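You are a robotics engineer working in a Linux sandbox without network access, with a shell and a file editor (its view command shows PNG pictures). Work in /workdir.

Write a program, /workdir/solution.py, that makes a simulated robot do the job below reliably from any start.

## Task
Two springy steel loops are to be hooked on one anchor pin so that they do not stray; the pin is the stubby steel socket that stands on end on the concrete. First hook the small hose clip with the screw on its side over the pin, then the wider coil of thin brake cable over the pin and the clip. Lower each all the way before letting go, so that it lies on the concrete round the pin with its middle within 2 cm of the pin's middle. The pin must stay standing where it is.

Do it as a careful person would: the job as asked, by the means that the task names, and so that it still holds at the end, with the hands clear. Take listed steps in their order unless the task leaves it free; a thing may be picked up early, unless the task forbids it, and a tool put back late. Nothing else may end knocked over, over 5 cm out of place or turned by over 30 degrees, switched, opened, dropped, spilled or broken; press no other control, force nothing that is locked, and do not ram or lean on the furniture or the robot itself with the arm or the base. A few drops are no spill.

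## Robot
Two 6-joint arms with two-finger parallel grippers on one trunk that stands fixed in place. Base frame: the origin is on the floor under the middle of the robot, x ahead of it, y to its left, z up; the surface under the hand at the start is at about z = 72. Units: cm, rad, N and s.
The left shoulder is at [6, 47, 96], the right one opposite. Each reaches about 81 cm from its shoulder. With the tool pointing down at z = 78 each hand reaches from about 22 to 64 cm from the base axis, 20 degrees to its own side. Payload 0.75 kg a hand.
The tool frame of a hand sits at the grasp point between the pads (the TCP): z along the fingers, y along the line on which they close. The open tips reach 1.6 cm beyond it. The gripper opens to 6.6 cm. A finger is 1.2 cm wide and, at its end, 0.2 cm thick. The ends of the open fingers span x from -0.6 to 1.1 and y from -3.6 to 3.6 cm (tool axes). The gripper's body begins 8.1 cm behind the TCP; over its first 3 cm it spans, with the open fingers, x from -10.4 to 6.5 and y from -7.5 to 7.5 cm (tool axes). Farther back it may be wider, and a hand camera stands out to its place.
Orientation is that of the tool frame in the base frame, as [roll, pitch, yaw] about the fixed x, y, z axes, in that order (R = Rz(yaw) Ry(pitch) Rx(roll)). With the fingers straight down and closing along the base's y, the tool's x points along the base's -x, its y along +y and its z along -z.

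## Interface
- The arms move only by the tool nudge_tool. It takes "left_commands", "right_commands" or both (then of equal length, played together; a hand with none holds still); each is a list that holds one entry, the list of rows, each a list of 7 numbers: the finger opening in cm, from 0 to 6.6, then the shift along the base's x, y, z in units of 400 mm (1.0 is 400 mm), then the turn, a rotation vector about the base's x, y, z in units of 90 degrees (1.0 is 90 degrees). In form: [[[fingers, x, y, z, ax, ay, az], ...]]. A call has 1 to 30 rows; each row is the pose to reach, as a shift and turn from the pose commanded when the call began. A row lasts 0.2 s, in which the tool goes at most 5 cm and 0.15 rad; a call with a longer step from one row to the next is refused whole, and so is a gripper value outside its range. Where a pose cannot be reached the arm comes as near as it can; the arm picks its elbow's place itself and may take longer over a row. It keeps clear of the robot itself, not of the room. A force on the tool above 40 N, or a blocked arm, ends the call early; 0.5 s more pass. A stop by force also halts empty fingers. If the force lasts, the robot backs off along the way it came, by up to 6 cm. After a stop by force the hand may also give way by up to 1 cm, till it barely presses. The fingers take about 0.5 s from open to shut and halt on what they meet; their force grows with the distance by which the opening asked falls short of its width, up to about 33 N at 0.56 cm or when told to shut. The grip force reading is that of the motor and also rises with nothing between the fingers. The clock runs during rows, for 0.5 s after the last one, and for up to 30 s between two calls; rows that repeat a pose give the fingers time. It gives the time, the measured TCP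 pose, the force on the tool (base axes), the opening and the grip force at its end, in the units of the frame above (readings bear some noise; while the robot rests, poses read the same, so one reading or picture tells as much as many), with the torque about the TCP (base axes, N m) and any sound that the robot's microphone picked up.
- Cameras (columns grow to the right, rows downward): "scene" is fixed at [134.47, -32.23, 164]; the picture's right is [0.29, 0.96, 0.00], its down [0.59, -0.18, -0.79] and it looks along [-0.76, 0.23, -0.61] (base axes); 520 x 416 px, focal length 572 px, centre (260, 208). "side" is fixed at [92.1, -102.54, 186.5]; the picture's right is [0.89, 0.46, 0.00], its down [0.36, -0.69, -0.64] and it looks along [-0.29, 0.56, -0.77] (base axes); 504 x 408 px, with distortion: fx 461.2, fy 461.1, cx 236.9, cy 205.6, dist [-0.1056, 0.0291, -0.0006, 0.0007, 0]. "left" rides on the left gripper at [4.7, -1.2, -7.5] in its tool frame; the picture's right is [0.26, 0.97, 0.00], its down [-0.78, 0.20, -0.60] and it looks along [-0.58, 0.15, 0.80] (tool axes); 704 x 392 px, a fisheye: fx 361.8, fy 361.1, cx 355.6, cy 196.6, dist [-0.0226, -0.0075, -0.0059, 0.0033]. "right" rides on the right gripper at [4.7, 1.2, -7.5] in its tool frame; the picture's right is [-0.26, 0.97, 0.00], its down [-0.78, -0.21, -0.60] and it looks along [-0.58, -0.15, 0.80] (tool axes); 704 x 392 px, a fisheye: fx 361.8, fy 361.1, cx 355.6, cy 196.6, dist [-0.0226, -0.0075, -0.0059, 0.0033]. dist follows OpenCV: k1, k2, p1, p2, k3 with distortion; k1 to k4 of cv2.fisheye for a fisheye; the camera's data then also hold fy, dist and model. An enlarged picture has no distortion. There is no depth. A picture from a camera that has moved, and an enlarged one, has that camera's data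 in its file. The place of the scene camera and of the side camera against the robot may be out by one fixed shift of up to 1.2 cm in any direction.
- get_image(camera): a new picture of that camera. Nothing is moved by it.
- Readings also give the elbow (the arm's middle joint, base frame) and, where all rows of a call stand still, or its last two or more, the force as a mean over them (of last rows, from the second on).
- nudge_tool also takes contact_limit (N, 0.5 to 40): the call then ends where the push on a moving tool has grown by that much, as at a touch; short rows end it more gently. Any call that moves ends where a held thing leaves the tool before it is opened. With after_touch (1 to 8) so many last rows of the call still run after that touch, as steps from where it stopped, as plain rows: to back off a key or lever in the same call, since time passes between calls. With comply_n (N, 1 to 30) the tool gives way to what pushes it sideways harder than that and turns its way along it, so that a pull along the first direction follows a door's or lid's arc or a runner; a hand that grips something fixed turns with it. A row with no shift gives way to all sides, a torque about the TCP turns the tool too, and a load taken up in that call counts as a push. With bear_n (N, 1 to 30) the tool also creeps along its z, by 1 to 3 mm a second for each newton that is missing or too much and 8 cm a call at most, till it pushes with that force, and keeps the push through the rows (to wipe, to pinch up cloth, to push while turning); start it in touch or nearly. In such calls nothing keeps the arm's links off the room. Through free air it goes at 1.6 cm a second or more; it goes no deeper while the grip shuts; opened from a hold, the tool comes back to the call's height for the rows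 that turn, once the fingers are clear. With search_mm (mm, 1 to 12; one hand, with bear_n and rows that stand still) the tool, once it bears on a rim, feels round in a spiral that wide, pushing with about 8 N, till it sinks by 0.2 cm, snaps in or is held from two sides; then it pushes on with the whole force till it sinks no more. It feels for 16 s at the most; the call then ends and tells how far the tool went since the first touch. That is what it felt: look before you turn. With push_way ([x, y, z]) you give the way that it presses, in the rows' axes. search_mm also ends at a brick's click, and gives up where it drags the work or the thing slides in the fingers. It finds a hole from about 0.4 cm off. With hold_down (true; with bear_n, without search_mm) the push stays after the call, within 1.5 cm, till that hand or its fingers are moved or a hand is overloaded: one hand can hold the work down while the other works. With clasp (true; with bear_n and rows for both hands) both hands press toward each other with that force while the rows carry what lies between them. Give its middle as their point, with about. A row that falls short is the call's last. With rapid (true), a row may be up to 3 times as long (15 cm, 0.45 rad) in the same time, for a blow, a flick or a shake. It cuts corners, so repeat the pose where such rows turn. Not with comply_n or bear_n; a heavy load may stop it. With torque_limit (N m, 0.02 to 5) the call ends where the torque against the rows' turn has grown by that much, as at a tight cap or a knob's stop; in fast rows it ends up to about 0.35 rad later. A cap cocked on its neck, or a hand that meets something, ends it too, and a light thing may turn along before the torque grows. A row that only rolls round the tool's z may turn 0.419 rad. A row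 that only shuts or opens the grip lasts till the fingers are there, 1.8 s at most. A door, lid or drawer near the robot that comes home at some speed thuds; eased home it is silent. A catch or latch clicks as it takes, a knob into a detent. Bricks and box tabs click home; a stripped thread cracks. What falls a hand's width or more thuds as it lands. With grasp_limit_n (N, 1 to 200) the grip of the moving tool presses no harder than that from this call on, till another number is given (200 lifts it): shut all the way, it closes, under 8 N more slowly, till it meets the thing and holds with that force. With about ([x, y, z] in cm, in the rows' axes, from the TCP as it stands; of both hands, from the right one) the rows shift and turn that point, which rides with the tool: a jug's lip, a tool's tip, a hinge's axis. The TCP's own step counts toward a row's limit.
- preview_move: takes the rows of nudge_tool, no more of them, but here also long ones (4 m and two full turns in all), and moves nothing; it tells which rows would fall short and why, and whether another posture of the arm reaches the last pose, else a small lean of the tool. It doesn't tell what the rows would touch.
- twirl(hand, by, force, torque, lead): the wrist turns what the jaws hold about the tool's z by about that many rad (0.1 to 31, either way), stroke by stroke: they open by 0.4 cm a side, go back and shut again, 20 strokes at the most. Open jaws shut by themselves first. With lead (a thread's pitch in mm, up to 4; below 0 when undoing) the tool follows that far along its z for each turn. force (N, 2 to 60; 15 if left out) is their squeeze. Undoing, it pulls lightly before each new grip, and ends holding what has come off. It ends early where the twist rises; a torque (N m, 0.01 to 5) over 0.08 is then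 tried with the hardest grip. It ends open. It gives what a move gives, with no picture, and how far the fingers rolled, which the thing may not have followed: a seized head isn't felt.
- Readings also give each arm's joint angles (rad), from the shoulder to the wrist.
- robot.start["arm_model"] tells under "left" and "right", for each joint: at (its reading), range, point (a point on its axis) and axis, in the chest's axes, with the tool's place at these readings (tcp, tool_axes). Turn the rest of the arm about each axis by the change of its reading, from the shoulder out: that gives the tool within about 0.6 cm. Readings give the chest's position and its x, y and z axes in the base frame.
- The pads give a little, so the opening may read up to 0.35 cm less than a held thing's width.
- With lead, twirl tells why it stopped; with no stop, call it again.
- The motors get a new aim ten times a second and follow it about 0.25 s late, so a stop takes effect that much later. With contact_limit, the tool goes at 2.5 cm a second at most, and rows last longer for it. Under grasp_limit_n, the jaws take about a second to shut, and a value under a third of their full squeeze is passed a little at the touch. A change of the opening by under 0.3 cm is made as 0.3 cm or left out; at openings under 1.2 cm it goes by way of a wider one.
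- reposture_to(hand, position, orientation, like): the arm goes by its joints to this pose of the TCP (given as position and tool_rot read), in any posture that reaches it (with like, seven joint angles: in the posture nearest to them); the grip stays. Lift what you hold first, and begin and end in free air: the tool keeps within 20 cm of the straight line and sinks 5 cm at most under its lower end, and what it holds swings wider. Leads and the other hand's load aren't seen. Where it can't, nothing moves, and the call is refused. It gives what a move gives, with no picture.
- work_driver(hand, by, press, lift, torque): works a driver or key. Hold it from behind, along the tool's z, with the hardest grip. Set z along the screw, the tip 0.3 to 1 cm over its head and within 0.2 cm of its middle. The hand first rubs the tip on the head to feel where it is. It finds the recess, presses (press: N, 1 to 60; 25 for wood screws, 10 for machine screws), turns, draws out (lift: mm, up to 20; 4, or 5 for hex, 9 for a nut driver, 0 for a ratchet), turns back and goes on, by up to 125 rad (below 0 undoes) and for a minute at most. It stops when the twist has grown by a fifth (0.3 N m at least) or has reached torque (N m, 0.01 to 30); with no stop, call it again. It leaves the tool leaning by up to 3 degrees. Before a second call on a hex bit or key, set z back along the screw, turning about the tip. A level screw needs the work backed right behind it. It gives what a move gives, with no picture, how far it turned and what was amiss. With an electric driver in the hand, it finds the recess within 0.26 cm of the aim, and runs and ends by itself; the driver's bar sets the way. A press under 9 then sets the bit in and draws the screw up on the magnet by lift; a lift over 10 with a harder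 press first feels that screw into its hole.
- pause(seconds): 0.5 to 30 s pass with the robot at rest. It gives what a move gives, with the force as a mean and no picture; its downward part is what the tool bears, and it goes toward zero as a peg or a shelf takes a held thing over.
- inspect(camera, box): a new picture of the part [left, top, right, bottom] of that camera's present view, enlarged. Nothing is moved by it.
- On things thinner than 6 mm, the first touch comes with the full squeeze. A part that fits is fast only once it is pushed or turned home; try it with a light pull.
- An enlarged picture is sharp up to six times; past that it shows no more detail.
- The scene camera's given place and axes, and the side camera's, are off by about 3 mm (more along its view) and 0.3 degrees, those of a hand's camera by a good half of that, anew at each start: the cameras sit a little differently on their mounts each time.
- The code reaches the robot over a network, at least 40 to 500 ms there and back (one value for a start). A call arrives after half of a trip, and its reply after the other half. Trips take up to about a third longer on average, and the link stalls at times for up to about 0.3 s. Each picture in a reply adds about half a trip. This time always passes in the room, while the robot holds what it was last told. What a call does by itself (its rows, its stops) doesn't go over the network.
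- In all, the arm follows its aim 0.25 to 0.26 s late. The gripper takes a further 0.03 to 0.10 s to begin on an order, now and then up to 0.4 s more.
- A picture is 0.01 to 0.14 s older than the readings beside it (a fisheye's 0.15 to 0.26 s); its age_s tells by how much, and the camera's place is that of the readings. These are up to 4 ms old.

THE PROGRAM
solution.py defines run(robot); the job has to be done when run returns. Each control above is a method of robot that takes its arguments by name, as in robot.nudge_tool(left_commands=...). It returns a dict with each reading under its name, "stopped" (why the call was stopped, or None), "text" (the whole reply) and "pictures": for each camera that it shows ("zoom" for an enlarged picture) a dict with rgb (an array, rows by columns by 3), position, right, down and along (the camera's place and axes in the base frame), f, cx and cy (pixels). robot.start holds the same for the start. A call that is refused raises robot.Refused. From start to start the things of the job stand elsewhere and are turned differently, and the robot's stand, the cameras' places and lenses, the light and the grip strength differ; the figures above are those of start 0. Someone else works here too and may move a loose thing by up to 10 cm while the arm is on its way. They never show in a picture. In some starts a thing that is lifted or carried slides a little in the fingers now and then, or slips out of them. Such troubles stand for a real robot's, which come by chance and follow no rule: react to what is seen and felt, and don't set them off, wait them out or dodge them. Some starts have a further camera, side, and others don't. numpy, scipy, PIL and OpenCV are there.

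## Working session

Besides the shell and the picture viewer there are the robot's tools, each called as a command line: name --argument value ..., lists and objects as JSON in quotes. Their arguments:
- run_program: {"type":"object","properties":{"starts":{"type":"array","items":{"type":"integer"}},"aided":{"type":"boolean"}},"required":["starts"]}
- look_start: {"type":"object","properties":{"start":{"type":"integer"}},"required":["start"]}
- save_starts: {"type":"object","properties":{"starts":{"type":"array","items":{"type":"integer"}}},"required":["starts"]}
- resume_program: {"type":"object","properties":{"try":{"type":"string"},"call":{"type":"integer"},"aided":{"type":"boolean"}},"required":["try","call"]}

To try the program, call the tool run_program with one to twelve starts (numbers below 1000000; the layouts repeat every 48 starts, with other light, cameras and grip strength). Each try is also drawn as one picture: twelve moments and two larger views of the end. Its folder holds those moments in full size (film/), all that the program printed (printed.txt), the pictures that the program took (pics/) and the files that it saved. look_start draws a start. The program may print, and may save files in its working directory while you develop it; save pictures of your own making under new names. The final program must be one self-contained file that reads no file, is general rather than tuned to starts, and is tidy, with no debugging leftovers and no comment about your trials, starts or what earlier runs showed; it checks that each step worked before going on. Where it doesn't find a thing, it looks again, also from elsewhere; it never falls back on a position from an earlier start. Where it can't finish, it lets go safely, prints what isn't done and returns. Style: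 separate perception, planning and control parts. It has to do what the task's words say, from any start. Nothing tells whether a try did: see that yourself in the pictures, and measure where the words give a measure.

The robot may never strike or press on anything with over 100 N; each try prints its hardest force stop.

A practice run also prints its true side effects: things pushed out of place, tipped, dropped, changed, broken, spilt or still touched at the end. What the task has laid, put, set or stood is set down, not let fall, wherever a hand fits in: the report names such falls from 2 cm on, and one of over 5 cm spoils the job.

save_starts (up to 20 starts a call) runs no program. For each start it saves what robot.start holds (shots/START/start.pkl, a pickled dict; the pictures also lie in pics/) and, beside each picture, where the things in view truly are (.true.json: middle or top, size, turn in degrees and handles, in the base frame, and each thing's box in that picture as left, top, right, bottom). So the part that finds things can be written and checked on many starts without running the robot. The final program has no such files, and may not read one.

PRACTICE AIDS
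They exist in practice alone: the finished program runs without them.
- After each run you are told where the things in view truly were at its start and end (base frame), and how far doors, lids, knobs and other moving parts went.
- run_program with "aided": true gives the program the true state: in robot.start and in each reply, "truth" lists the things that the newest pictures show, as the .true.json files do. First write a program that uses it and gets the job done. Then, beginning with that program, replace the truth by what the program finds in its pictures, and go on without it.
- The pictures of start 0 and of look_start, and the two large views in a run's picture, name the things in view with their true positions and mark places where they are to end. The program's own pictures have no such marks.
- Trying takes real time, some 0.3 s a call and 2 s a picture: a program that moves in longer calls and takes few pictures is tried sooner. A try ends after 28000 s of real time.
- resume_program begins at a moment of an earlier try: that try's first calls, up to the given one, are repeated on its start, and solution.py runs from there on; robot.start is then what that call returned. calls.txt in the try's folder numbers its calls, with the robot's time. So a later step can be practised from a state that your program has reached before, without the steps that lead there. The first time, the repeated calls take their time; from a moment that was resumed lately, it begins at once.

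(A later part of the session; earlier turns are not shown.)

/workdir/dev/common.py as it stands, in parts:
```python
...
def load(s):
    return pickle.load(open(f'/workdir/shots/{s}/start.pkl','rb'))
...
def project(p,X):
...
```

View /workdir/dev/m1.png

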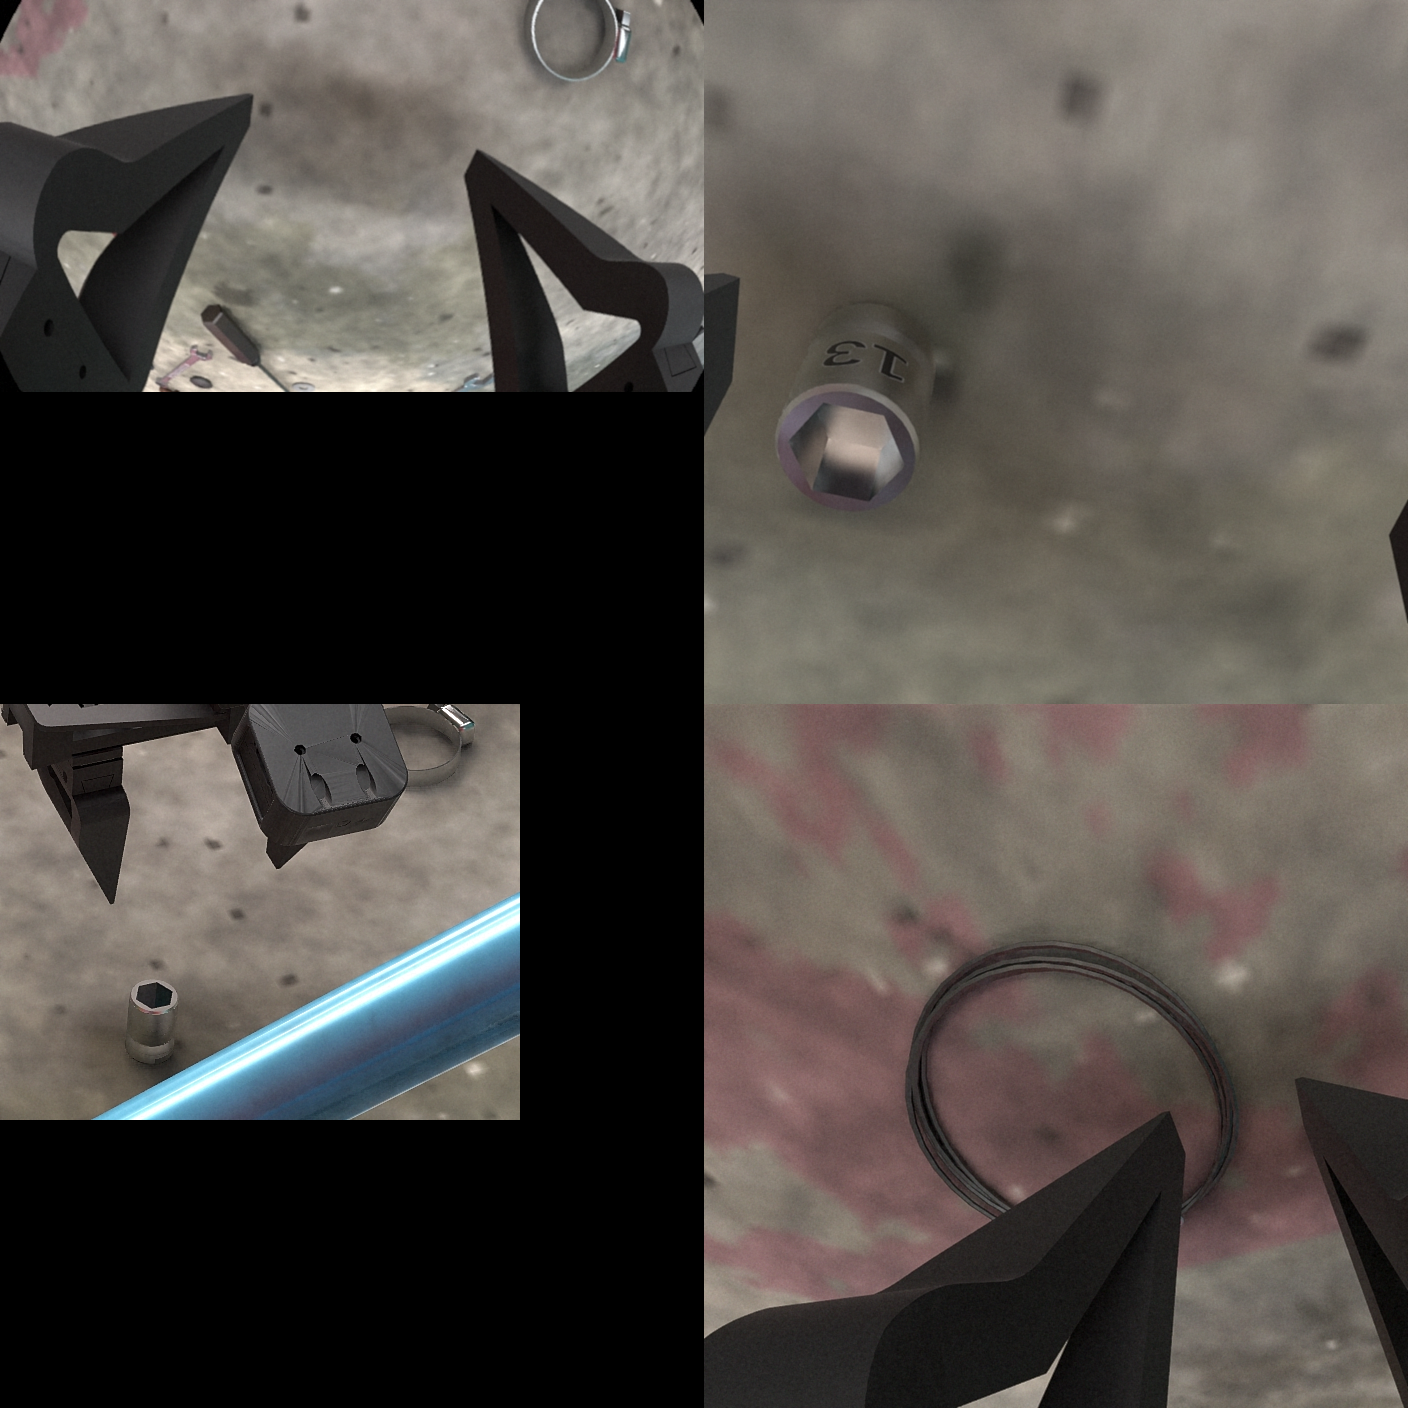

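```bash
cd /workdir; cat > dev/exp_head.py <<'E'
import numpy as np, pickle, time
from scipy.spatial.transform import Rotation as Rot
np.set_printoptions(precision=2,suppress=True,linewidth=200)
DOWN=np.diag([-1.,1,-1])
SH={'left':np.array([6,47.]),'right':np.array([6,-47.])}
def tool(yaw,tilt):
    return Rot.from_euler('z',yaw).as_matrix()@Rot.from_euler('y',-tilt).as_matrix()@DOWN
def az(h,p):
    d=np.array(p[:2])-SH[h]; return np.arctan2(d[1],d[0])
class H:
    def __init__(s,robot):
        s.r=robot; s.last=robot.start; s.log=[]; s.T={}; s.cmd={}
        s.cmd={h:(s.pos(h),s.rot(h)) for h in ('left','right')}
        s.note(robot.start,'start'); s.w={h:robot.start[h+'_width'] for h in ('left','right')}
    def note(s,rep,tag):
        if 'left_position' in rep: s.last=rep
        for t in rep.get('truth',[]) or []:
            if 'centre' in t: s.T[t['name']]=t
        s.log.append((tag,dict(rep,cmd=dict(s.cmd),state={k:v for k,v in s.last.items() if k not in('pictures','text','truth','arm_model')},T=dict(s.T))))
        return rep
    def pos(s,h): return np.array(s.last[h+'_position'])
    def rot(s,h): return Rot.from_euler('xyz',s.last[h+'_tool_rot']).as_matrix()
    def move(s,h,p=None,R=None,w=None,step=2.5,hold=1,tag='',d=None,quiet=False,**kw):
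        cp,cR=s.cmd[h]
        if d is None: d=np.zeros(3) if p is None else np.array(p)-cp
        d=np.array(d,float)
        rv=np.zeros(3) if R is None else Rot.from_matrix(R@cR.T).as_rotvec()
        if w is not None: s.w[h]=w
        n=int(max(1,np.ceil(np.linalg.norm(d)/step),np.ceil(np.linalg.norm(rv)/0.12)))
        n=min(n,30-hold)
        rows=[[s.w[h],*(d*k/n/40),*(rv*k/n/(np.pi/2))] for k in range(1,n+1)]
        rows+= [rows[-1]]*hold
        s.cmd[h]=(cp+d,Rot.from_rotvec(rv).as_matrix()@cR)
        rep=s.note(s.r.nudge_tool(**{h+'_commands':[[list(map(float,r)) for r in rows]]},**kw),tag)
        e=s.pos(h)-s.cmd[h][0]
        er=np.degrees(Rot.from_matrix(s.rot(h)@s.cmd[h][1].T).as_rotvec())
        if not quiet or rep['stopped']: print(len(s.log)-1,tag,'t',rep['t'],'pos',s.pos(h),'err',e,er,'F',rep[h+'_wrist_force'],'w',rep[h+'_width'],rep[h+'_gripper_force'],rep['stopped'])
        return rep
    def img(s,h,tag='img'): return s.note(s.r.get_image(camera=h),tag)
    def zoom(s,h,box,tag='zoom'): return s.note(s.r.inspect(camera=h,box=[int(b) for b in box]),tag+':'+h)
    def save(s,name='log.pkl'):
        pickle.dump(s.log,open(name,'wb'))
E
cat dev/exp_head.py > solution.py; cat >> solution.py <<'E'
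def run(robot):
    s=H(robot); rng=np.random.default_rng(1)
    for h,sg in (('left',1),('right',-1)):
        o='right' if h=='left' else 'left'
        s.move(o,[35,-sg*30,98],tool(-sg*0.5,0),quiet=True)
        for (x,y,z,t,dy) in [(33,20,92,0,0),(33,20,82,0,0),(45,12,92,0,0),(45,12,82,0,0),(45,12,82,0,1),(45,12,82,0,-1),(36,0,82,0,0),(52,3,90,0.4,0),(52,3,82,0.4,0),(55,2,82,0.52,0)]:
            p=np.array([x,sg*y,z]); R=tool(az(h,p)+dy,t)
            s.move(h,p,R,tag='pose',quiet=True); s.img(h)
            if z==82 and dy==0:
                for k in range(7):
                    s.move(h,p+rng.uniform(-1,1,3)*[1.5,1.5,2.5],Rot.from_rotvec(rng.normal(0,0.03,3)).as_matrix()@R,tag='rand',quiet=True)
                    if k in (2,6): s.img(h)
                s.note(robot.pause(seconds=1.5),'pause')
    s.save()
E
```

```text
(no output)
```

run_program --starts '[2,5]' --aided true

```text
start 2: the program ran to its end; ended at 177 s after 142 calls; force stops 0; side effects: none; picture: runs/005_start2/film.png
truly, at the start (base frame, cm): hose clip middle [54.2, 19.5, 72.6], turned 35.0 degrees; concrete work stage top [60.0, 12.0, 72.0], turned -90.0 degrees; coiled brake cable middle [31.8, -19.3, 72.2], turned 144.0 degrees; screwdriver middle [65.8, 21.0, 72.8], turned -152.0 degrees; socket middle [40.3, -0.5, 73.4], turned -90.0 degrees; 22 mm washer middle [71.2, 25.4, 72.1], turned -90.0 degrees; 13 mm spanner middle [59.1, -29.0, 72.3], turned -177.0 degrees; steel pin middle [67.9, 5.1, 72.3], turned -177.0 degrees; pliers handle middle [61.8, -22.0, 72.6], turned to 0.0 degrees (shut 0.0, open 28.0); 10 mm spanner middle [73.0, 12.8, 72.3], turned 152.0 degrees; red pliers middle [62.3, -24.2, 72.6], turned 2.0 degrees; pliers handle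 middle [62.7, -16.4, 72.5], turned to 0.0 degrees (shut 0.0, open 28.0); black pliers middle [62.5, -17.5, 72.5], turned 10.0 degrees; crank dust cap middle [75.0, 15.0, 72.4], turned -90.0 degrees; crank dust cap middle [74.2, 8.4, 72.4], turned -90.0 degrees; 15 mm spanner middle [74.6, 39.7, 72.4], turned 165.0 degrees
truly, at the end (base frame, cm): hose clip middle [54.2, 19.5, 72.6], turned 35.0 degrees; concrete work stage top [60.0, 12.0, 72.0], turned -90.0 degrees; coiled brake cable middle [31.8, -19.3, 72.2], turned 144.0 degrees; socket middle [40.3, -0.5, 73.4], turned -90.0 degrees; steel pin middle [67.9, 5.1, 72.3], turned -177.0 degrees; pliers handle middle [62.7, -16.4, 72.5], turned to 0.0 degrees (shut 0.0, open 28.0); black pliers middle [62.5, -17.5, 72.5], turned 10.0 degrees; pliers handle middle [61.8, -22.0, 72.6], turned to 0.0 degrees (shut 0.0, open 28.0); screwdriver middle [65.8, 21.0, 72.8], turned -152.0 degrees; socket wrench middle [75.3, -2.2, 73.0], turned -168.0 degrees; crank dust cap middle [74.2, 8.4, 72.4], turned -90.0 degrees; red pliers middle [62.3, -24.2, 72.6], turned 2.0 degrees; 10 mm spanner middle [73.0, 12.8, 72.3], turned 152.0 degrees; steel pipe middle [79.7, -8.4, 73.2], turned -157.0 degrees; 13 mm spanner middle [59.1, -29.0, 72.3], turned -177.0 degrees; crank dust cap middle [75.0, 15.0, 72.4], turned -90.0 degrees
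truly, parts that move: pliers handle turns from 0 (shut) to 28 (open) degrees: 0 at the start, 0 to 0 on the way, 0 at the end; pliers handle turns from 0 (shut) to 28 (open) degrees: 0 at the start, 0 to 0 on the way, 0 at the end; pliers handle turns from 0 (shut) to 28 (open) degrees: 0 at the start, 0 to 0 on the way, 0 at the end; pedal platform turns from 0 (shut) to 360 (open) degrees: 0 at the start, 0 to 0 on the way, 0 at the end

start 5: the program ran to its end; ended at 154 s after 142 calls; force stops 0; side effects: none; picture: runs/005_start5/film.png
truly, at the start (base frame, cm): hose clip middle [53.6, 13.1, 72.6], turned 84.0 degrees; concrete work stage top [60.0, 12.0, 72.0], turned -90.0 degrees; coiled brake cable middle [42.8, -24.9, 72.2], turned 24.0 degrees; socket middle [36.3, -9.1, 73.4], turned -90.0 degrees; 13 mm spanner middle [59.1, -29.0, 72.3], turned -177.0 degrees; red pliers middle [62.3, -24.2, 72.6], turned 2.0 degrees; pliers handle middle [61.8, -22.0, 72.6], turned to 0.0 degrees (shut 0.0, open 28.0); black pliers middle [62.5, -17.5, 72.5], turned 10.0 degrees; pliers handle middle [62.7, -16.4, 72.5], turned to 0.0 degrees (shut 0.0, open 28.0); open tin middle [28.0, -49.0, 75.7], turned -90.0 degrees; screwdriver middle [65.8, 21.1, 72.8], turned -152.0 degrees; freewheel middle [74.8, -25.9, 73.9], turned -80.0 degrees
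truly, at the end (base frame, cm): hose clip middle [53.6, 13.1, 72.6], turned 84.0 degrees; concrete work stage top [60.0, 12.0, 72.0], turned -90.0 degrees; coiled brake cable middle [42.8, -24.9, 72.2], turned 24.0 degrees; steel pin middle [67.9, 5.1, 72.3], turned -177.0 degrees; socket middle [36.3, -9.1, 73.4], turned -90.0 degrees; pliers handle middle [62.7, -16.4, 72.5], turned to 0.0 degrees (shut 0.0, open 28.0); black pliers middle [62.5, -17.5, 72.5], turned 10.0 degrees; screwdriver middle [65.8, 21.1, 72.8], turned -152.0 degrees; pliers handle middle [61.8, -22.0, 72.6], turned to 0.0 degrees (shut 0.0, open 28.0); crank dust cap middle [74.2, 8.4, 72.4], turned -90.0 degrees; socket wrench middle [75.3, -2.2, 73.0], turned -168.0 degrees; 10 mm spanner middle [73.0, 12.8, 72.3], turned 152.0 degrees; red pliers middle [62.3, -24.2, 72.6], turned 2.0 degrees; crank dust cap middle [75.0, 15.0, 72.4], turned -90.0 degrees; steel pipe middle [79.7, -8.4, 73.2], turned -157.0 degrees; 13 mm spanner middle [59.1, -29.0, 72.3], turned -177.0 degrees
truly, parts that move: pliers handle turns from 0 (shut) to 28 (open) degrees: 0 at the start, 0 to 0 on the way, 0 at the end; pliers handle turns from 0 (shut) to 28 (open) degrees: 0 at the start, 0 to 0 on the way, 0 at the end; pedal platform turns from 0 (shut) to 360 (open) degrees: 0 at the start, 0 to 0 on the way, 0 at the end; pliers handle turns from 0 (shut) to 28 (open) degrees: 0 at the start, 0 to 0 on the way, 0 at the end
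```

```bash
cd /workdir/dev; cat > kin.py <<'E'
import numpy as np
from scipy.spatial.transform import Rotation as Rot
J=[0,1,3,4,5,6]
class Kin:
    def __init__(s,start,h):
        m=start['arm_model'][h]; s.c=np.array(start['chest position'])
        s.at=np.array(m['at'])[J]; s.P=np.array(m['point'])[J]; A=np.array(m['axis'])[J]; s.A=A/np.linalg.norm(A,axis=1)[:,None]
        s.tcp=np.array(m['tcp']); s.R0=Rot.from_matrix(np.array(m['tool_axes']).T).as_matrix()
    def fk(s,q):
        R=np.eye(3); t=np.zeros(3); ax=[];pt=[]
        for a,p,d in zip(s.A,s.P,q-s.at):
            ax.append(R@a); pt.append(R@p+t)
            r=Rot.from_rotvec(a*d).as_matrix(); t=t+R@(p-r@p); R=R@r
        x=R@s.tcp+t; ax=np.array(ax); pt=np.array(pt)
        Jm=np.vstack([np.cross(ax,x-pt).T,ax.T])
        return x+s.c,R@s.R0,Jm
    def ik(s,p,R,q):
        q=q.copy()
        for i in range(30):
            x,Rq,Jm=s.fk(q); e=np.r_[p-x,Rot.from_matrix(R@Rq.T).as_rotvec()]
            dq=np.linalg.solve(Jm,e); q+=dq*min(1,0.3/max(abs(dq).max(),1e-9))
            if abs(dq).max()<1e-6: break
        return q
E
python3 -c "
from common import *
from kin import *
np.set_printoptions(precision=1,suppress=True,linewidth=200)
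L=pickle.load(open('../runs/005_start2/log.pkl','rb'))
st=L[0][1]
for h in ['left']:
    K=Kin(st,h); qp=np.array(st[h+'_joint angles'])[J]; cp=None
    for tag,r in L[1:]:
        if tag=='img': continue
        if cp is not None and np.allclose(cp,r['cmd'][h][0]) and tag=='pose' and np.allclose(cR,r['cmd'][h][1]): continue
        if tag=='rand' and np.allclose(cp,r['cmd'][h][0]): break
        cp,cR=r['cmd'][h]
        q=np.array(r[h+'_joint angles'])[J]; x,R,Jm=K.fk(q)
        qc=K.ik(cp,cR,q)
        print(tag[:4],'fkerr',(x-r[h+'_position'])*10,'dq',np.round((q-qp)*1000).astype(int),'lag',np.round((qc-q)*1000).astype(int))
        qp=q
"
```

```text
 fkerr [ 0.2  0.2 -0.4] dq [ 0  0  2 -3  0  4] lag [ 0 -1 -1  4  0 -3]
pose fkerr [-0.2 -0.2 -0.3] dq [ 222 -250  391   17 -138 -569] lag [  9 -20  18 -14 -16  11]
pose fkerr [-0.2 -0.2 -0.4] dq [   0  145  133    3 -310  -12] lag [  9  17   6 -17  -8  23]
rand fkerr [ 0.3 -0.1 -0.4] dq [-53  18  54  63 -75 -84] lag [ 10  15   7 -11 -10  20]
rand fkerr [-0.1 -0.1 -0.5] dq [ 35   5 -86 -64  99  89] lag [ 17  14  -7 -23   0  30]
rand fkerr [-0.1  0.2  0. ] dq [  9  -2  65  -9 -43  -4] lag [ 17   1   9 -23 -17  25]
rand fkerr [ 0.1  0.2 -0.8] dq [ 17  -5 -40  47  71  20] lag [ 13 -19  -8 -11   2  17]
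rand fkerr [ 0.3 -0.1  0. ] dq [-54   0  -5 -17 -38 -72] lag [ 10   7  -2 -19 -12  24]
rand fkerr [ 0.2  0.2 -0.3] dq [ 75  -9   3 -58  70 127] lag [  9 -17   2 -13   7  18]
rand fkerr [ 0.5 -0.7  0. ] dq [  -7   32   38   -5 -177  -42] lag [  2  21   3 -16  -8  15]
paus fkerr [ 0.6 -0.3 -0.1] dq [-1  1  2  0 -2  0] lag [  3  20   1 -16  -6  15]
pose fkerr [ 0.4 -0.3  0.3] dq [ -68  255 -883   35  660  -20] lag [  2  12 -17  -9  12   9]
pose fkerr [ 0.2  0.4 -0.5] dq [  -4  100  145    1 -248   -2] lag [  6  22 -16 -10   3  11]
rand fkerr [-0.1  0.  -0.6] dq [ -3   0  73   4 -33 -14] lag [  4 -19 -14 -16   5   6]
rand fkerr [ 0.3  0.5 -0.1] dq [-28   0 -94  31  67 -40] lag [  4  15 -32 -10  16   6]
rand fkerr [-0.   0.  -0.4] dq [ 38 -55 133 -59 -79  61] lag [  9 -25  -3 -14  -2  17]
rand fkerr [-0.3 -0.1 -0.1] dq [ -2  -1  -4  58  -2 -30] lag [  2   2 -21 -12   6   8]
rand fkerr [ 0.3 -0.1 -0.6] dq [ -28   47 -159  -11  145  -12] lag [  3  11 -11 -14   4   6]
rand fkerr [ 0.5 -0.4  0.4] dq [  27   45   61  -45 -136    9] lag [ 11  18  -1 -18  -6  16]
rand fkerr [-0.2 -0.1  0.1] dq [ -6   0   6 -14 -33   3] lag [  0   2 -15 -15   8   9]
paus fkerr [ 0.1 -0.1  0.3] dq [-1  0  0  0  0  0] lag [  1   2 -15 -15   8   9]
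pose fkerr [ 0.5  0.5 -0.5] dq [   8    0  -21   14   71 1040] lag [  0 -14 -10  13   3  -6]
pose fkerr [0.8 0.  0.6] dq [   -7    -2   -21    35    28 -2021] lag [  8 -12  11 -24 -25  16]
pose fkerr [ 0.3 -0.1 -0.3] dq [ 271  100 -213  -13   82 1004] lag [  8  19 -29 -10  14  11]
rand fkerr [ 0.3 -0.2 -0.1] dq [  5   0 103   9 -68  15] lag [  9 -14  -8  -7  -2  12]
rand fkerr [ 0.3  0.1 -0.4] dq [  0  31 -84  25  30 -87] lag [ 10  22 -28 -12   9  12]
rand fkerr [-0.1 -0.1 -0.2] dq [  0   0 -87 -54  91 107] lag [  8  -3 -16 -12   6  13]
rand fkerr [ 0.5 -0.   0.5] dq [ -9   0  99  -4 -84 -72] lag [  7 -30   3 -16  -5   8]
rand fkerr [ 0.4 -0.2 -0.2] dq [ 23  11 -43  16  -2  82] lag [ 10  17 -20  -9  12  15]
rand fkerr [ 0.4 -0.1 -0.4] dq [ 12  -4  22 -23  11  12] lag [ 10 -28  -6 -15  10  18]
rand fkerr [ 0.  -0.2  0. ] dq [ -66   21 -103   82  115 -134] lag [  3  25 -37  -9  17   7]
paus fkerr [-0.1 -0.2  0.2] dq [ 0  0 -1  0  0  0] lag [  3  25 -36  -9  17   7]
pose fkerr [ 0.4 -0.3  0.4] dq [-201  -63  -30  -42 -311   73] lag [  4 -35 -14 -19  -1  15]
pose fkerr [ 0.1 -0.8  0.2] dq [   0   34  113    4 -204   -8] lag [  4  16 -16 -23   7  23]
rand fkerr [ 0.4  0.5 -0.2] dq [ 14   0  46 -18 -59  47] lag [ 11  10 -12 -21   5  22]
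rand fkerr [ 0.1  0.2 -0.1] dq [ -42    1  -14   58   40 -122] lag [  3 -19 -20 -17   9  19]
rand fkerr [ 0.1 -0.2  0.4] dq [  53   68 -154  -98  106  129] lag [  6  14 -30 -13  20   8]
rand fkerr [ 0.3 -0.7  0.8] dq [-28   2  -9  65  12 -89] lag [  1 -10 -22 -15  16  11]
rand fkerr [ 0.2  0.  -0.8] dq [ 15 -50 130 -32 -99 113] lag [  7 -38  -3 -18   2  22]
rand fkerr [ 0.3  0.4 -0.8] dq [ -22   14 -135   42  127  -91] lag [ -1  14 -31  -9  18   6]
rand fkerr [ 0.3 -0.5 -0.1] dq [12 -2 32  2 21 30] lag [  5 -10 -15 -17  12  11]
paus fkerr [ 0.2 -0.1 -0.5] dq [0 0 0 0 2 0] lag [  5 -10 -15 -17  10  11]
pose fkerr [ 0.2 -0.2 -0.3] dq [ -19   24   38  -16 -251  -12] lag [  1   8  -8 -26  -2  18]
rand fkerr [ 0.  -0.2 -0.6] dq [  0   0  54 -17 -44  14] lag [  2  -9  -8 -18   6  15]
rand fkerr [ 0.5 -0.3  0.2] dq [-21   0  52  43 -47  -7] lag [ -2 -23 -10 -10   7  12]
rand fkerr [-0.1 -0.2 -0.2] dq [  31  220 -520  -71  363  -16] lag [  3   6 -19 -16  10   5]
rand fkerr [ 0.4 -0.7  0.3] dq [ -14 -148  384    2 -283   54] lag [ -1 -38  -4 -23   2  23]
rand fkerr [ 0.1 -0.2 -0.3] dq [ -5 -14  72 116 -59 -80] lag [ -1 -36  -8 -14   5  11]
rand fkerr [-0.3 -0.5 -0.1] dq [   9   -2 -121 -165  154   75] lag [  9 -37 -18 -24  11  22]
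rand fkerr [ 0.   0.1 -0.4] dq [  7  35 -20  10 -53 -12] lag [ 10  21 -47 -23  19  22]
paus fkerr [ 0.2  0.5 -1.4] dq [ 0  2 -2  0  0  0] lag [ 10  19 -45 -23  19  22]
 fkerr [ 0.5 -0.1 -0.1] dq [ -211 -1061  1035    40   524  1026] lag [ -8 -23  29  17 -10  -6]
```

```bash
cd /workdir/dev; cat > fitlag.py <<'E'
from common import *
from kin import *
import sys
from scipy.optimize import least_squares
import matplotlib; matplotlib.use('Agg'); import matplotlib.pyplot as plt
np.set_printoptions(precision=2,suppress=True,linewidth=200)
fig,ax=plt.subplots(4,6,figsize=(18,11)); row=0
for run in sys.argv[1:]:
  L=pickle.load(open(f'../runs/{run}/log.pkl','rb'))
  st=L[0][1]
  for h in ['left','right']:
    K=Kin(st,h); qp=np.array(st[h+'_joint angles'])[J]; cp,cR=st['cmd'][h]; R00=cR
    D=[]
    for tag,r in L[1:]:
        if tag in('img','pause'): continue
        if np.allclose(cp,r['cmd'][h][0]) and np.allclose(cR,r['cmd'][h][1]): continue
        cp,cR=r['cmd'][h]; q=np.array(r[h+'_joint angles'])[J]; x,R,Jm=K.fk(q)
        D.append((K.ik(cp,cR,q)-q,q-qp,np.linalg.inv(Jm),cR@R00.T,np.hypot(*(x[:2]-K.P[0][:2])),q)); qp=q
    lag=np.array([d[0] for d in D]); dq=np.array([d[1] for d in D]); reach=np.array([d[4] for d in D])
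    def true(o): return np.array([d[0]+d[2]@np.r_[o[:3],d[3]@o[3:6]] for d in D])
    def res(o):
        m=np.abs(dq)>0.006
        pred=o[6:12]*np.sign(dq); pred[:,1]+=o[12]*reach/50+o[15]*np.sign(dq[:,1])*(reach-50)/50; pred[:,2]+=o[13]; pred[:,4]+=o[14]
        return np.r_[((true(o)-pred)*m).ravel()*1000,o[:3]*1]
    o=least_squares(res,np.zeros(16),loss='soft_l1',f_scale=2).x
    print(run,h,'cmd0 offset',o[:3],np.degrees(o[3:6]),'to-down',np.degrees(Rot.from_matrix(np.diag([-1,1,-1.])@R00.T).as_rotvec()),'b',o[6:12]*1000,'sag',o[12:]*1000)
    t=true(o)*1000
    for j in range(6):
        ax[row,j].scatter(np.arcsinh(dq[:,j]*1000/5),t[:,j],c=reach,s=12); ax[row,j].grid()
    row+=1
plt.tight_layout(); plt.savefig('m1.png',dpi=75)
E
python3 fitlag.py 005_start2 005_start5
```

```text
Traceback (most recent call last):
  File "/workdir/dev/fitlag.py", line 5, in <module>
    import matplotlib; matplotlib.use('Agg'); import matplotlib.pyplot as plt
    ^^^^^^^^^^^^^^^^^
ModuleNotFoundError: No module named 'matplotlib'
```

```bash
cd /workdir/dev; cat >> common.py <<'E'
import cv2
def scatter(x,y,c=None,W=260,H=200,title=''):
    im=np.full((H,W,3),255,np.uint8); x=np.asarray(x,float); y=np.asarray(y,float)
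    x0,x1,y0,y1=x.min(),x.max(),y.min(),y.max()
    fx=lambda v:int(10+(v-x0)/(x1-x0+1e-9)*(W-20)); fy=lambda v:int(H-10-(v-y0)/(y1-y0+1e-9)*(H-30))
    cv2.line(im,(fx(0),0),(fx(0),H),(200,200,200)); cv2.line(im,(0,fy(0)),(W,fy(0)),(200,200,200))
    cc=np.zeros(len(x)) if c is None else (np.asarray(c)-np.min(c))/(np.ptp(c)+1e-9)
    for a,b,k in zip(x,y,cc): cv2.circle(im,(fx(a),fy(b)),2,(int(255*(1-k)),0,int(255*k)),-1)
    cv2.putText(im,f'{title} y {y0:.3g}..{y1:.3g} x {x0:.3g}..{x1:.3g}',(2,12),0,0.38,(0,0,0)); cv2.rectangle(im,(0,0),(W-1,H-1),(0,0,0))
    return im
E
sed -i '/matplotlib/d; s/^fig,ax=.*/ims=[];row=0/; s/ax\[row,j\].scatter.*/ims.append(scatter(np.arcsinh(dq[:,j]*1000\/5),t[:,j],reach))/; s/^plt.*/cv2.imwrite("m1.png",mont(ims,6))/' fitlag.py; python3 fitlag.py 005_start2 005_start5
```

```text
005_start2 left cmd0 offset [ 0.2  -0.07  0.56] [-0.6  -1.29 -0.04] to-down [-0.38 -0.69 -0.03] b [ 3.38 21.53  6.92  2.75  4.83  3.36] sag [-21.49   4.02 -15.58  11.71]
005_start2 right cmd0 offset [-0.05 -0.    0.88] [ 0.83 -0.6   0.02] to-down [ 0.49 -0.4  -0.09] b [ 2.08 19.47 10.26  2.97  6.67  3.59] sag [-30.14   2.49   3.25  10.03]
005_start5 left cmd0 offset [ 0.08 -0.09  0.97] [-0.97 -0.79  0.03] to-down [-0.61 -0.52  0.09] b [ 1.99 20.52  7.15  2.92  4.19  3.49] sag [-20.41 -13.2    3.41  14.18]
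005_start5 right cmd0 offset [0.04 0.05 0.83] [ 0.67 -0.89 -0.03] to-down [ 0.32 -0.46 -0.09] b [ 2.87 21.22  9.78  2.63  5.94  4.49] sag [-25.05  -8.61   3.5    9.08]
```

View /workdir/dev/m1.png

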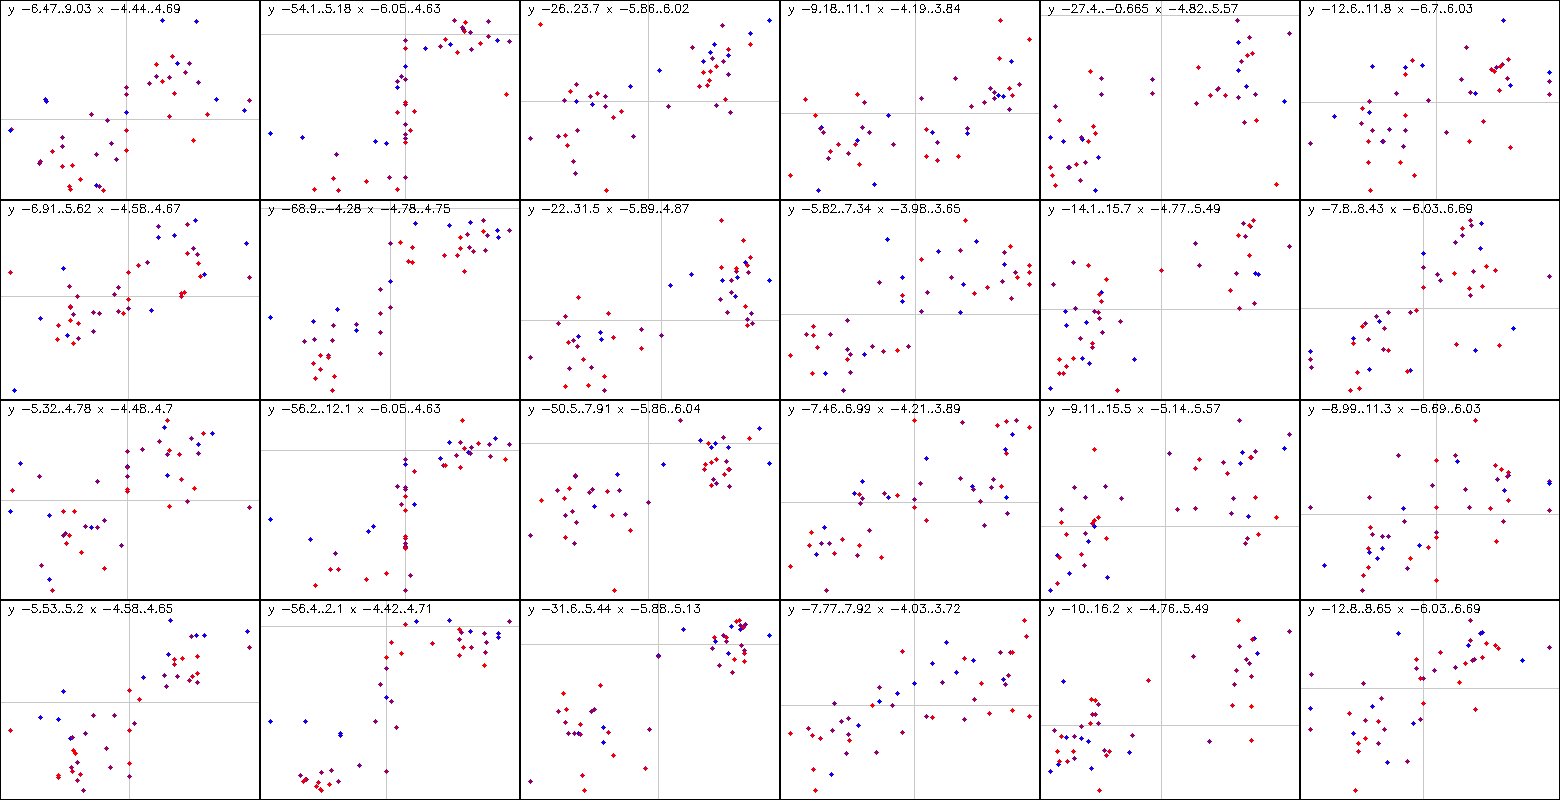

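```bash
cd /workdir/dev; cat >> common.py <<'E'
def rays(p,uv):
    uv=np.asarray(uv,float); u=(uv[...,0]-p['cx'])/p['f']; v=(uv[...,1]-p['cy'])/p.get('fy',p['f'])
    if p.get('model')=='fisheye':
        td=np.hypot(u,v)+1e-12; th=td.copy(); k=p['dist']
        for i in range(10): th=td/(1+k[0]*th**2+k[1]*th**4+k[2]*th**6+k[3]*th**8)
        c=np.stack([u/td*np.sin(th),v/td*np.sin(th),np.cos(th)],-1)
    else: c=np.stack([u,v,np.ones_like(u)],-1)
    return c@np.array([p['right'],p['down'],p['along']])
E
python3 -c "
from common import *
np.set_printoptions(precision=2,suppress=True,linewidth=200)
L=pickle.load(open('../runs/004_start0/log.pkl','rb'))
r=L[5][1]; p=r['pictures']['left']; st=L[4][1]
R=Rot.from_euler('xyz',st['left_tool_rot']).as_matrix(); c=R.T@(p['position']-st['left_position'])
for uv in [(252,94),(252,125),(478,150),(465,178),(160,315),(143,391),(490,391)]:
    d=R.T@rays(p,uv); print(uv,c+d*(1.6-c[2])/d[2], c+d*(np.sign(d[1]-0.15)*3.3-c[1])/d[1])
im=cv2.resize(p['rgb'][60:220,200:520,::-1],None,fx=4,fy=4,interpolation=cv2.INTER_CUBIC)
im=(255*(im/255.)**0.6).astype(np.uint8)
for y in (-3.3,3.3):
  for x in (-0.6,0,0.6):
    for z in (1.6,0):
        u=(project(p,st['left_position']+R@[x,y,z])-[200,60]+0.5)*4; cv2.circle(im,tuple(u.astype(int)),3,(0,0,255),-1)
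cv2.imwrite('m1.png',im)
"
```

```text
(252, 94) [ 0.86 -3.11  1.6 ] [ 0.46 -3.3   2.53]
(252, 125) [-0.09 -2.99  1.6 ] [-0.95 -3.3   3.22]
(478, 150) [0.82 3.62 1.6 ] [1.08 3.3  1.01]
(465, 178) [-0.23  3.64  1.6 ] [0.12 3.3  0.97]
(160, 315) [-11.78  -7.32   1.6 ] [-0.85 -3.3  -4.43]
(143, 391) [-27.43 -12.22   1.6 ] [-1.28 -3.3  -5.8 ]
(490, 391) [-16.22  14.31   1.6 ] [-1.36  3.3  -4.86]
```

View /workdir/dev/m1.png

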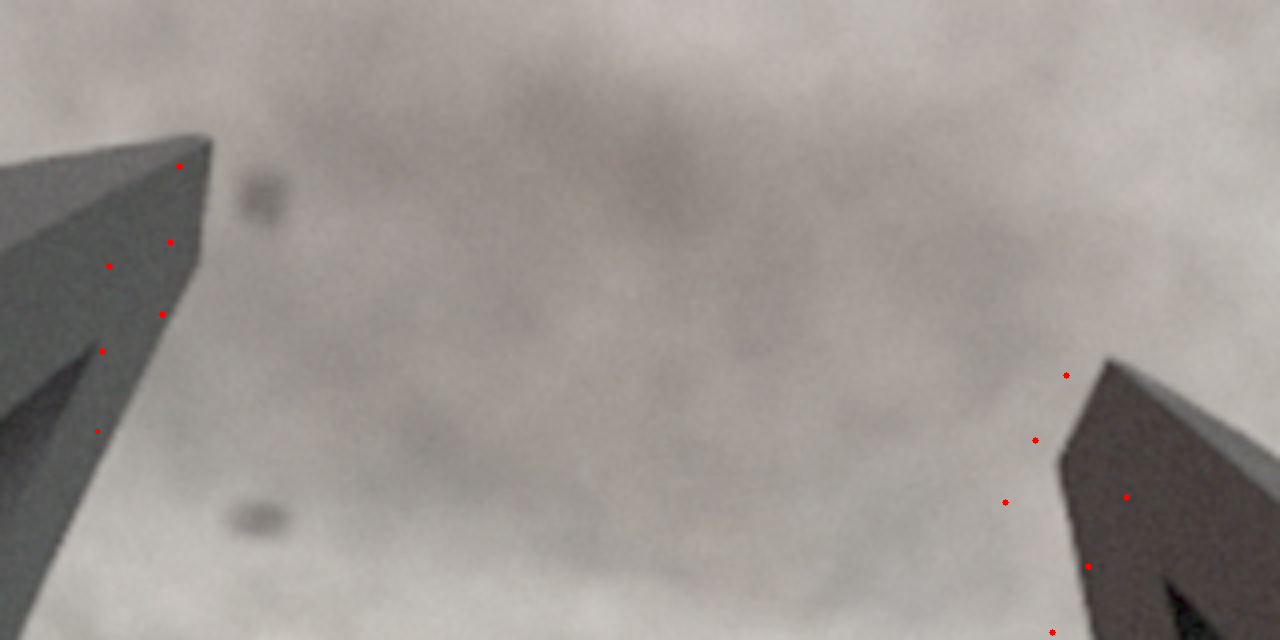

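```bash
cd /workdir; cat > dev/exp2_head.py <<'E'
import numpy as np, pickle, time
from scipy.spatial.transform import Rotation as Rot
np.set_printoptions(precision=2,suppress=True,linewidth=200)
DOWN=np.diag([-1.,1,-1])
SH={'left':np.array([6,47.]),'right':np.array([6,-47.])}
J=[0,1,3,4,5,6]
def tool(yaw,tilt):
    return Rot.from_euler('z',yaw).as_matrix()@Rot.from_euler('y',-tilt).as_matrix()@DOWN
def az(h,p):
    d=np.array(p[:2])-SH[h]; return np.arctan2(d[1],d[0])
def logm(R): return Rot.from_matrix(R).as_rotvec()
def expm(v): return Rot.from_rotvec(v).as_matrix()
def project(p,X):
    X=np.asarray(X,float); R=np.array([p['right'],p['down'],p['along']])
    c=(X-np.array(p['position']))@R.T
    x,y,z=c[...,0],c[...,1],c[...,2]
    r=np.hypot(x,y)+1e-12; th=np.arctan2(r,z); k=p['dist']
    td=th*(1+k[0]*th**2+k[1]*th**4+k[2]*th**6+k[3]*th**8)
    return np.stack([p['cx']+p['f']*x/r*td,p['cy']+p['fy']*y/r*td],-1)
class Kin:
    def __init__(s,start,h):
        m=start['arm_model'][h]; s.c=np.array(start['chest position'])
        s.at=np.array(m['at'])[J]; s.P=np.array(m['point'])[J]; A=np.array(m['axis'])[J]; s.A=A/np.linalg.norm(A,axis=1)[:,None]
        s.tcp=np.array(m['tcp']); s.R0=Rot.from_matrix(np.array(m['tool_axes']).T).as_matrix()
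    def fk(s,q):
        R=np.eye(3); t=np.zeros(3); ax=[];pt=[]
        for a,p,d in zip(s.A,s.P,q-s.at):
            ax.append(R@a); pt.append(R@p+t)
            r=expm(a*d); t=t+R@(p-r@p); R=R@r
        x=R@s.tcp+t; ax=np.array(ax); pt=np.array(pt)
        return x+s.c,R@s.R0,np.vstack([np.cross(ax,x-pt).T,ax.T])
    def ik(s,p,R,q):
        q=q.copy()
        for i in range(30):
            x,Rq,Jm=s.fk(q); e=np.r_[p-x,logm(R@Rq.T)]
            dq=np.linalg.solve(Jm,e); q+=dq*min(1,0.2/max(abs(dq).max(),1e-9)); q[2]=max(q[2],0.25)
            if abs(dq).max()<1e-5: break
        return q
class Arm:
    def __init__(s,H,h):
        s.H=H; s.h=h; s.K=Kin(H.r.start,h); s.w=6.6
        s.cmd=(s.pos,s.rot); s.mid=-s.sag(s.q); s.side=np.zeros(6)
        p=H.r.start['pictures'][h]; s.lens={k:v for k,v in p.items() if k!='rgb'}
        s.cp=s.rot.T@(p['position']-s.pos); s.cR=np.array([p['right'],p['down'],p['along']])@s.rot
    pos=property(lambda s:np.array(s.H.last[s.h+'_position']))
    rot=property(lambda s:Rot.from_euler('xyz',s.H.last[s.h+'_tool_rot']).as_matrix())
    q=property(lambda s:np.array(s.H.last[s.h+'_joint angles'])[J])
    def reach(s,q): return np.hypot(*(s.K.fk(q)[0][:2]-SH[s.h]))
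    def sag(s,q): return np.array([0,-0.02*s.reach(q)/50,0,0,0,0])
    def band(s,q): return np.array([0.003,0.009+0.011*s.reach(q)/50,0.008,0.002,0.005,0.003])
    def go(s,p=None,R=None,w=None,step=2.0,hold=1,tag='',learn=True,quiet=False,**kw):
        p0,R0=s.pos,s.rot; p=p0 if p is None else np.array(p,float); R=R0 if R is None else R
        if w is not None: s.w=w
        rv=logm(R@R0.T); n=int(max(1,np.ceil(np.linalg.norm(p-p0)/step),np.ceil(np.linalg.norm(rv)/(0.06*step))))
        q0=q=s.K.ik(p0,R0,s.q); lag=s.K.ik(*s.cmd,q)-q
        side=(lag-s.mid-s.sag(q))/s.band(q)
        poses=[s.cmd]; last=np.zeros(6); qr=q.copy()
        for u in np.linspace(0,1,n+1)[1:]:
            u=u if n<3 else 0.5*u+0.5*np.sin(u*np.pi/2)
            q=s.K.ik(p0+u*(p-p0),expm(rv*u)@R0,q)
            d=q-qr; mv=np.abs(d)>0.002; side=np.where(mv,np.sign(d),side); qr=np.where(mv,q,qr)
            qc=q+s.mid+s.sag(q)+side*s.band(q); qc[2]=max(qc[2],0.22)
            x,Rr,_=s.K.fk(qc); a,A=poses[-1]; r=logm(Rr@A.T)
            m=int(max(1,np.ceil(np.linalg.norm(x-a)/4.5),np.ceil(np.linalg.norm(r)/0.14)))
            poses+=[(a+(x-a)*k/m,expm(r*k/m)@A) for k in range(1,m+1)]
        poses=poses[1:]+[poses[-1]]*hold
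        for i in range(0,len(poses),30):
            a,A=s.cmd
            rows=[[float(v) for v in (s.w,*((x-a)/40),*(logm(Rr@A.T)/(np.pi/2)))] for x,Rr in poses[i:i+30]]
            s.cmd=poses[i:i+30][-1]
            rep=s.H.note(s.H.r.nudge_tool(**{s.h+'_commands':[rows]},**kw),tag)
        q1=s.K.ik(s.pos,s.rot,s.q); lag=s.K.ik(*s.cmd,q1)-q1
        seen=lag-s.sag(q1)-side*s.band(q1); moved=(np.abs(q1-q0)>0.004)&(np.abs(side)==1)
        if learn: s.mid=np.where(moved,s.mid+0.6*(seen-s.mid),s.mid)
        if not quiet or rep['stopped']: print(len(s.H.log)-1,s.h[0],tag,'pos',s.pos,'err',s.pos-p,np.degrees(logm(s.rot@R.T)).round(1),'qerr',((q1-q)*1000).round().astype(int),'Fz',rep[s.h+'_wrist_force'][2],'w',rep[s.h+'_width'],rep[s.h+'_gripper_force'],rep['stopped'] or '')
        return rep
    def grip(s,w,n=3,tag='grip',**kw):
        s.w=w; rep=s.H.note(s.H.r.nudge_tool(**{s.h+'_commands':[[[w,0,0,0,0,0,0]]*n]},**kw),tag)
        print(len(s.H.log)-1,s.h[0],tag,'pos',s.pos,'Fz',rep[s.h+'_wrist_force'][2],'w',rep[s.h+'_width'],rep[s.h+'_gripper_force'],rep['stopped'] or '')
    def cam(s):
        A=s.cR@s.rot.T
        return dict(s.lens,position=s.pos+s.rot@s.cp,right=A[0],down=A[1],along=A[2])
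    def img(s,tag='img'): return s.H.note(s.H.r.get_image(camera=s.h),tag+':'+s.h)
    def zoom(s,X,r,tag='zoom'):
        c=s.cam(); u=project(c,X); k=max(59,c['f']*r/np.linalg.norm(X-c['position']))
        b=np.clip([u[0]-k,u[1]-k,u[0]+k,u[1]+k],0,[704,392,704,392])
        if b[2]-b[0]<30 or b[3]-b[1]<30: return
        return s.H.note(s.H.r.inspect(camera=s.h,box=[int(v) for v in b]),tag+':'+s.h)
class H:
    def __init__(s,robot):
        s.r=robot; s.last=robot.start; s.log=[]; s.T={}
        s.note(robot.start,'start'); s.arm={h:Arm(s,h) for h in SH}
    def note(s,rep,tag):
        if 'left_position' in rep: s.last=rep
        for t in rep.get('truth',[]) or []:
            if 'centre' in t: s.T[t['name']]=t
        s.log.append((tag,dict(rep,state={k:v for k,v in s.last.items() if k not in('pictures','text','truth','arm_model')},T=dict(s.T))))
        return rep
    def at(s,n): return np.array(s.T[n]['centre'])
    def say(s,*ns): print('   truth',[(n,s.T[n]['centre'],s.T[n]['tilt']) for n in ns])
    def save(s,name='log.pkl'):
        pickle.dump(s.log,open(name,'wb'))
E
cat dev/exp2_head.py > solution.py; cat >> solution.py <<'E'
CL,CO,PIN='hose clip','coiled brake cable','socket'
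def need(h,*P):
    D=max(np.linalg.norm(p[:2]-SH[h]) for p in P)
    for t in np.radians(np.arange(0,60,2.5)):
        if D-21.3*np.sin(t)<58.3: return t
    return 9
def carry(s,h,name,dest,onpin):
    a=s.arm[h]; o=s.arm['left' if h=='right' else 'right']; sg=1 if h=='left' else -1
    o.go([32,-sg*30,95],tool(sg*0.5,0),quiet=True)
    up=np.array([0,0,1.])
    for k in range(2):
        c=s.at(name); t=need(h,c,dest())
        R=tool(az(h,c),t); a.go(c+12*up-R[:,2]*1.6,R,w=6.6 if name==CL else 2.6,tag='high'); a.img()
        if np.linalg.norm(c-s.at(name))<0.5: break
    print('tilt',np.degrees(t))
    a.zoom(c,4 if name==CL else 6.5,'ring')
    low=np.array([0.3+0.5,0,1.6])
    def hold(R):
        up_t=R.T@up
        g=np.array([0.3,0,1.6]); g=g+np.array([0,0,1.])*((low-g)@up_t+(0.35 if name==CL else 0.2))/up_t[2]
        return g+np.array([0,0 if name==CL else 4.2*sg,0])
    g=hold(R); print('hold',g)
    c=s.at(name)
    a.go(c-R@g+4*up,R,tag='hover',step=1); a.zoom(c,4 if name==CL else 6.5,'ring')
    a.go(c-R@g+1.5*up,R,tag='near',step=0.7); a.img()
    if name==CL: a.go(c-R@g,R,tag='down',step=0.5)
    else:
        a.go(c-R@g,R,tag='down',step=0.5); a.go(c-R@g-0.6*up,R,tag='press',step=0.5,learn=False)
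    a.img(); s.say(name)
    a.grip(0,grasp_limit_n=15 if name==CL else 200); a.img(); s.say(name); z0=a.pos[2]
    a.go(a.pos+4*up,R,tag='lift',step=0.7); a.img(); s.say(name); a.zoom(a.pos+a.rot@g,4 if name==CL else 6.5,'held')
    g2=a.rot.T@(s.at(name)-a.pos); print('in hand',g2)
    d=dest(); R2=tool(az(h,d),t); d=np.array([d[0],d[1],c[2]])
    back=np.r_[np.cos(az(h,d)),np.sin(az(h,d)),0]*(4.5 if name==CL else 7)
    a.go(d-R2@g2+4.2*up-back,R2,tag='standoff'); a.img(); s.say(name,PIN)
    if onpin: a.zoom(s.at(PIN),3.5,'pin')
    a.go(d-R2@g2+4.2*up,R2,tag='over',step=1); a.img(); s.say(name,PIN)
    for z in (3.6,3.0,1.2):
        e=d+z*up-s.at(name); a.go(a.pos+e,R2,tag='fix',step=0.5); a.img(); s.say(name)
        if z==3.6: a.zoom(a.pos+a.rot@g,4 if name==CL else 6.5,'held'); a.zoom(s.at(PIN),3,'pin')
    e=d-s.at(name); a.go(a.pos+e-0.5*up,R2,tag='set',step=0.5,learn=False); a.img(); s.say(name,PIN)
    a.grip(6.0 if name==CL else 1.5); a.img(); s.say(name,PIN)
    a.go(a.pos+6*up,R2,tag='away',step=0.7); a.img(); s.say(name,PIN); a.zoom(d,6.5,'end')
def run(robot):
    s=H(robot)
    try:
      for name in (CL,CO):
        pin=s.at(PIN); c=s.at(name)
        h=min(SH,key=lambda h:need(h,c,pin))
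        if need(h,c,pin)>0.6:
            carry(s,min(SH,key=lambda h:need(h,c)),name,lambda:np.array([38,0,72.]),False)
            h=min(SH,key=lambda h:need(h,pin))
        carry(s,h,name,lambda:s.at(PIN),True)
    finally: s.save()
E
```

```text
(no output)
```

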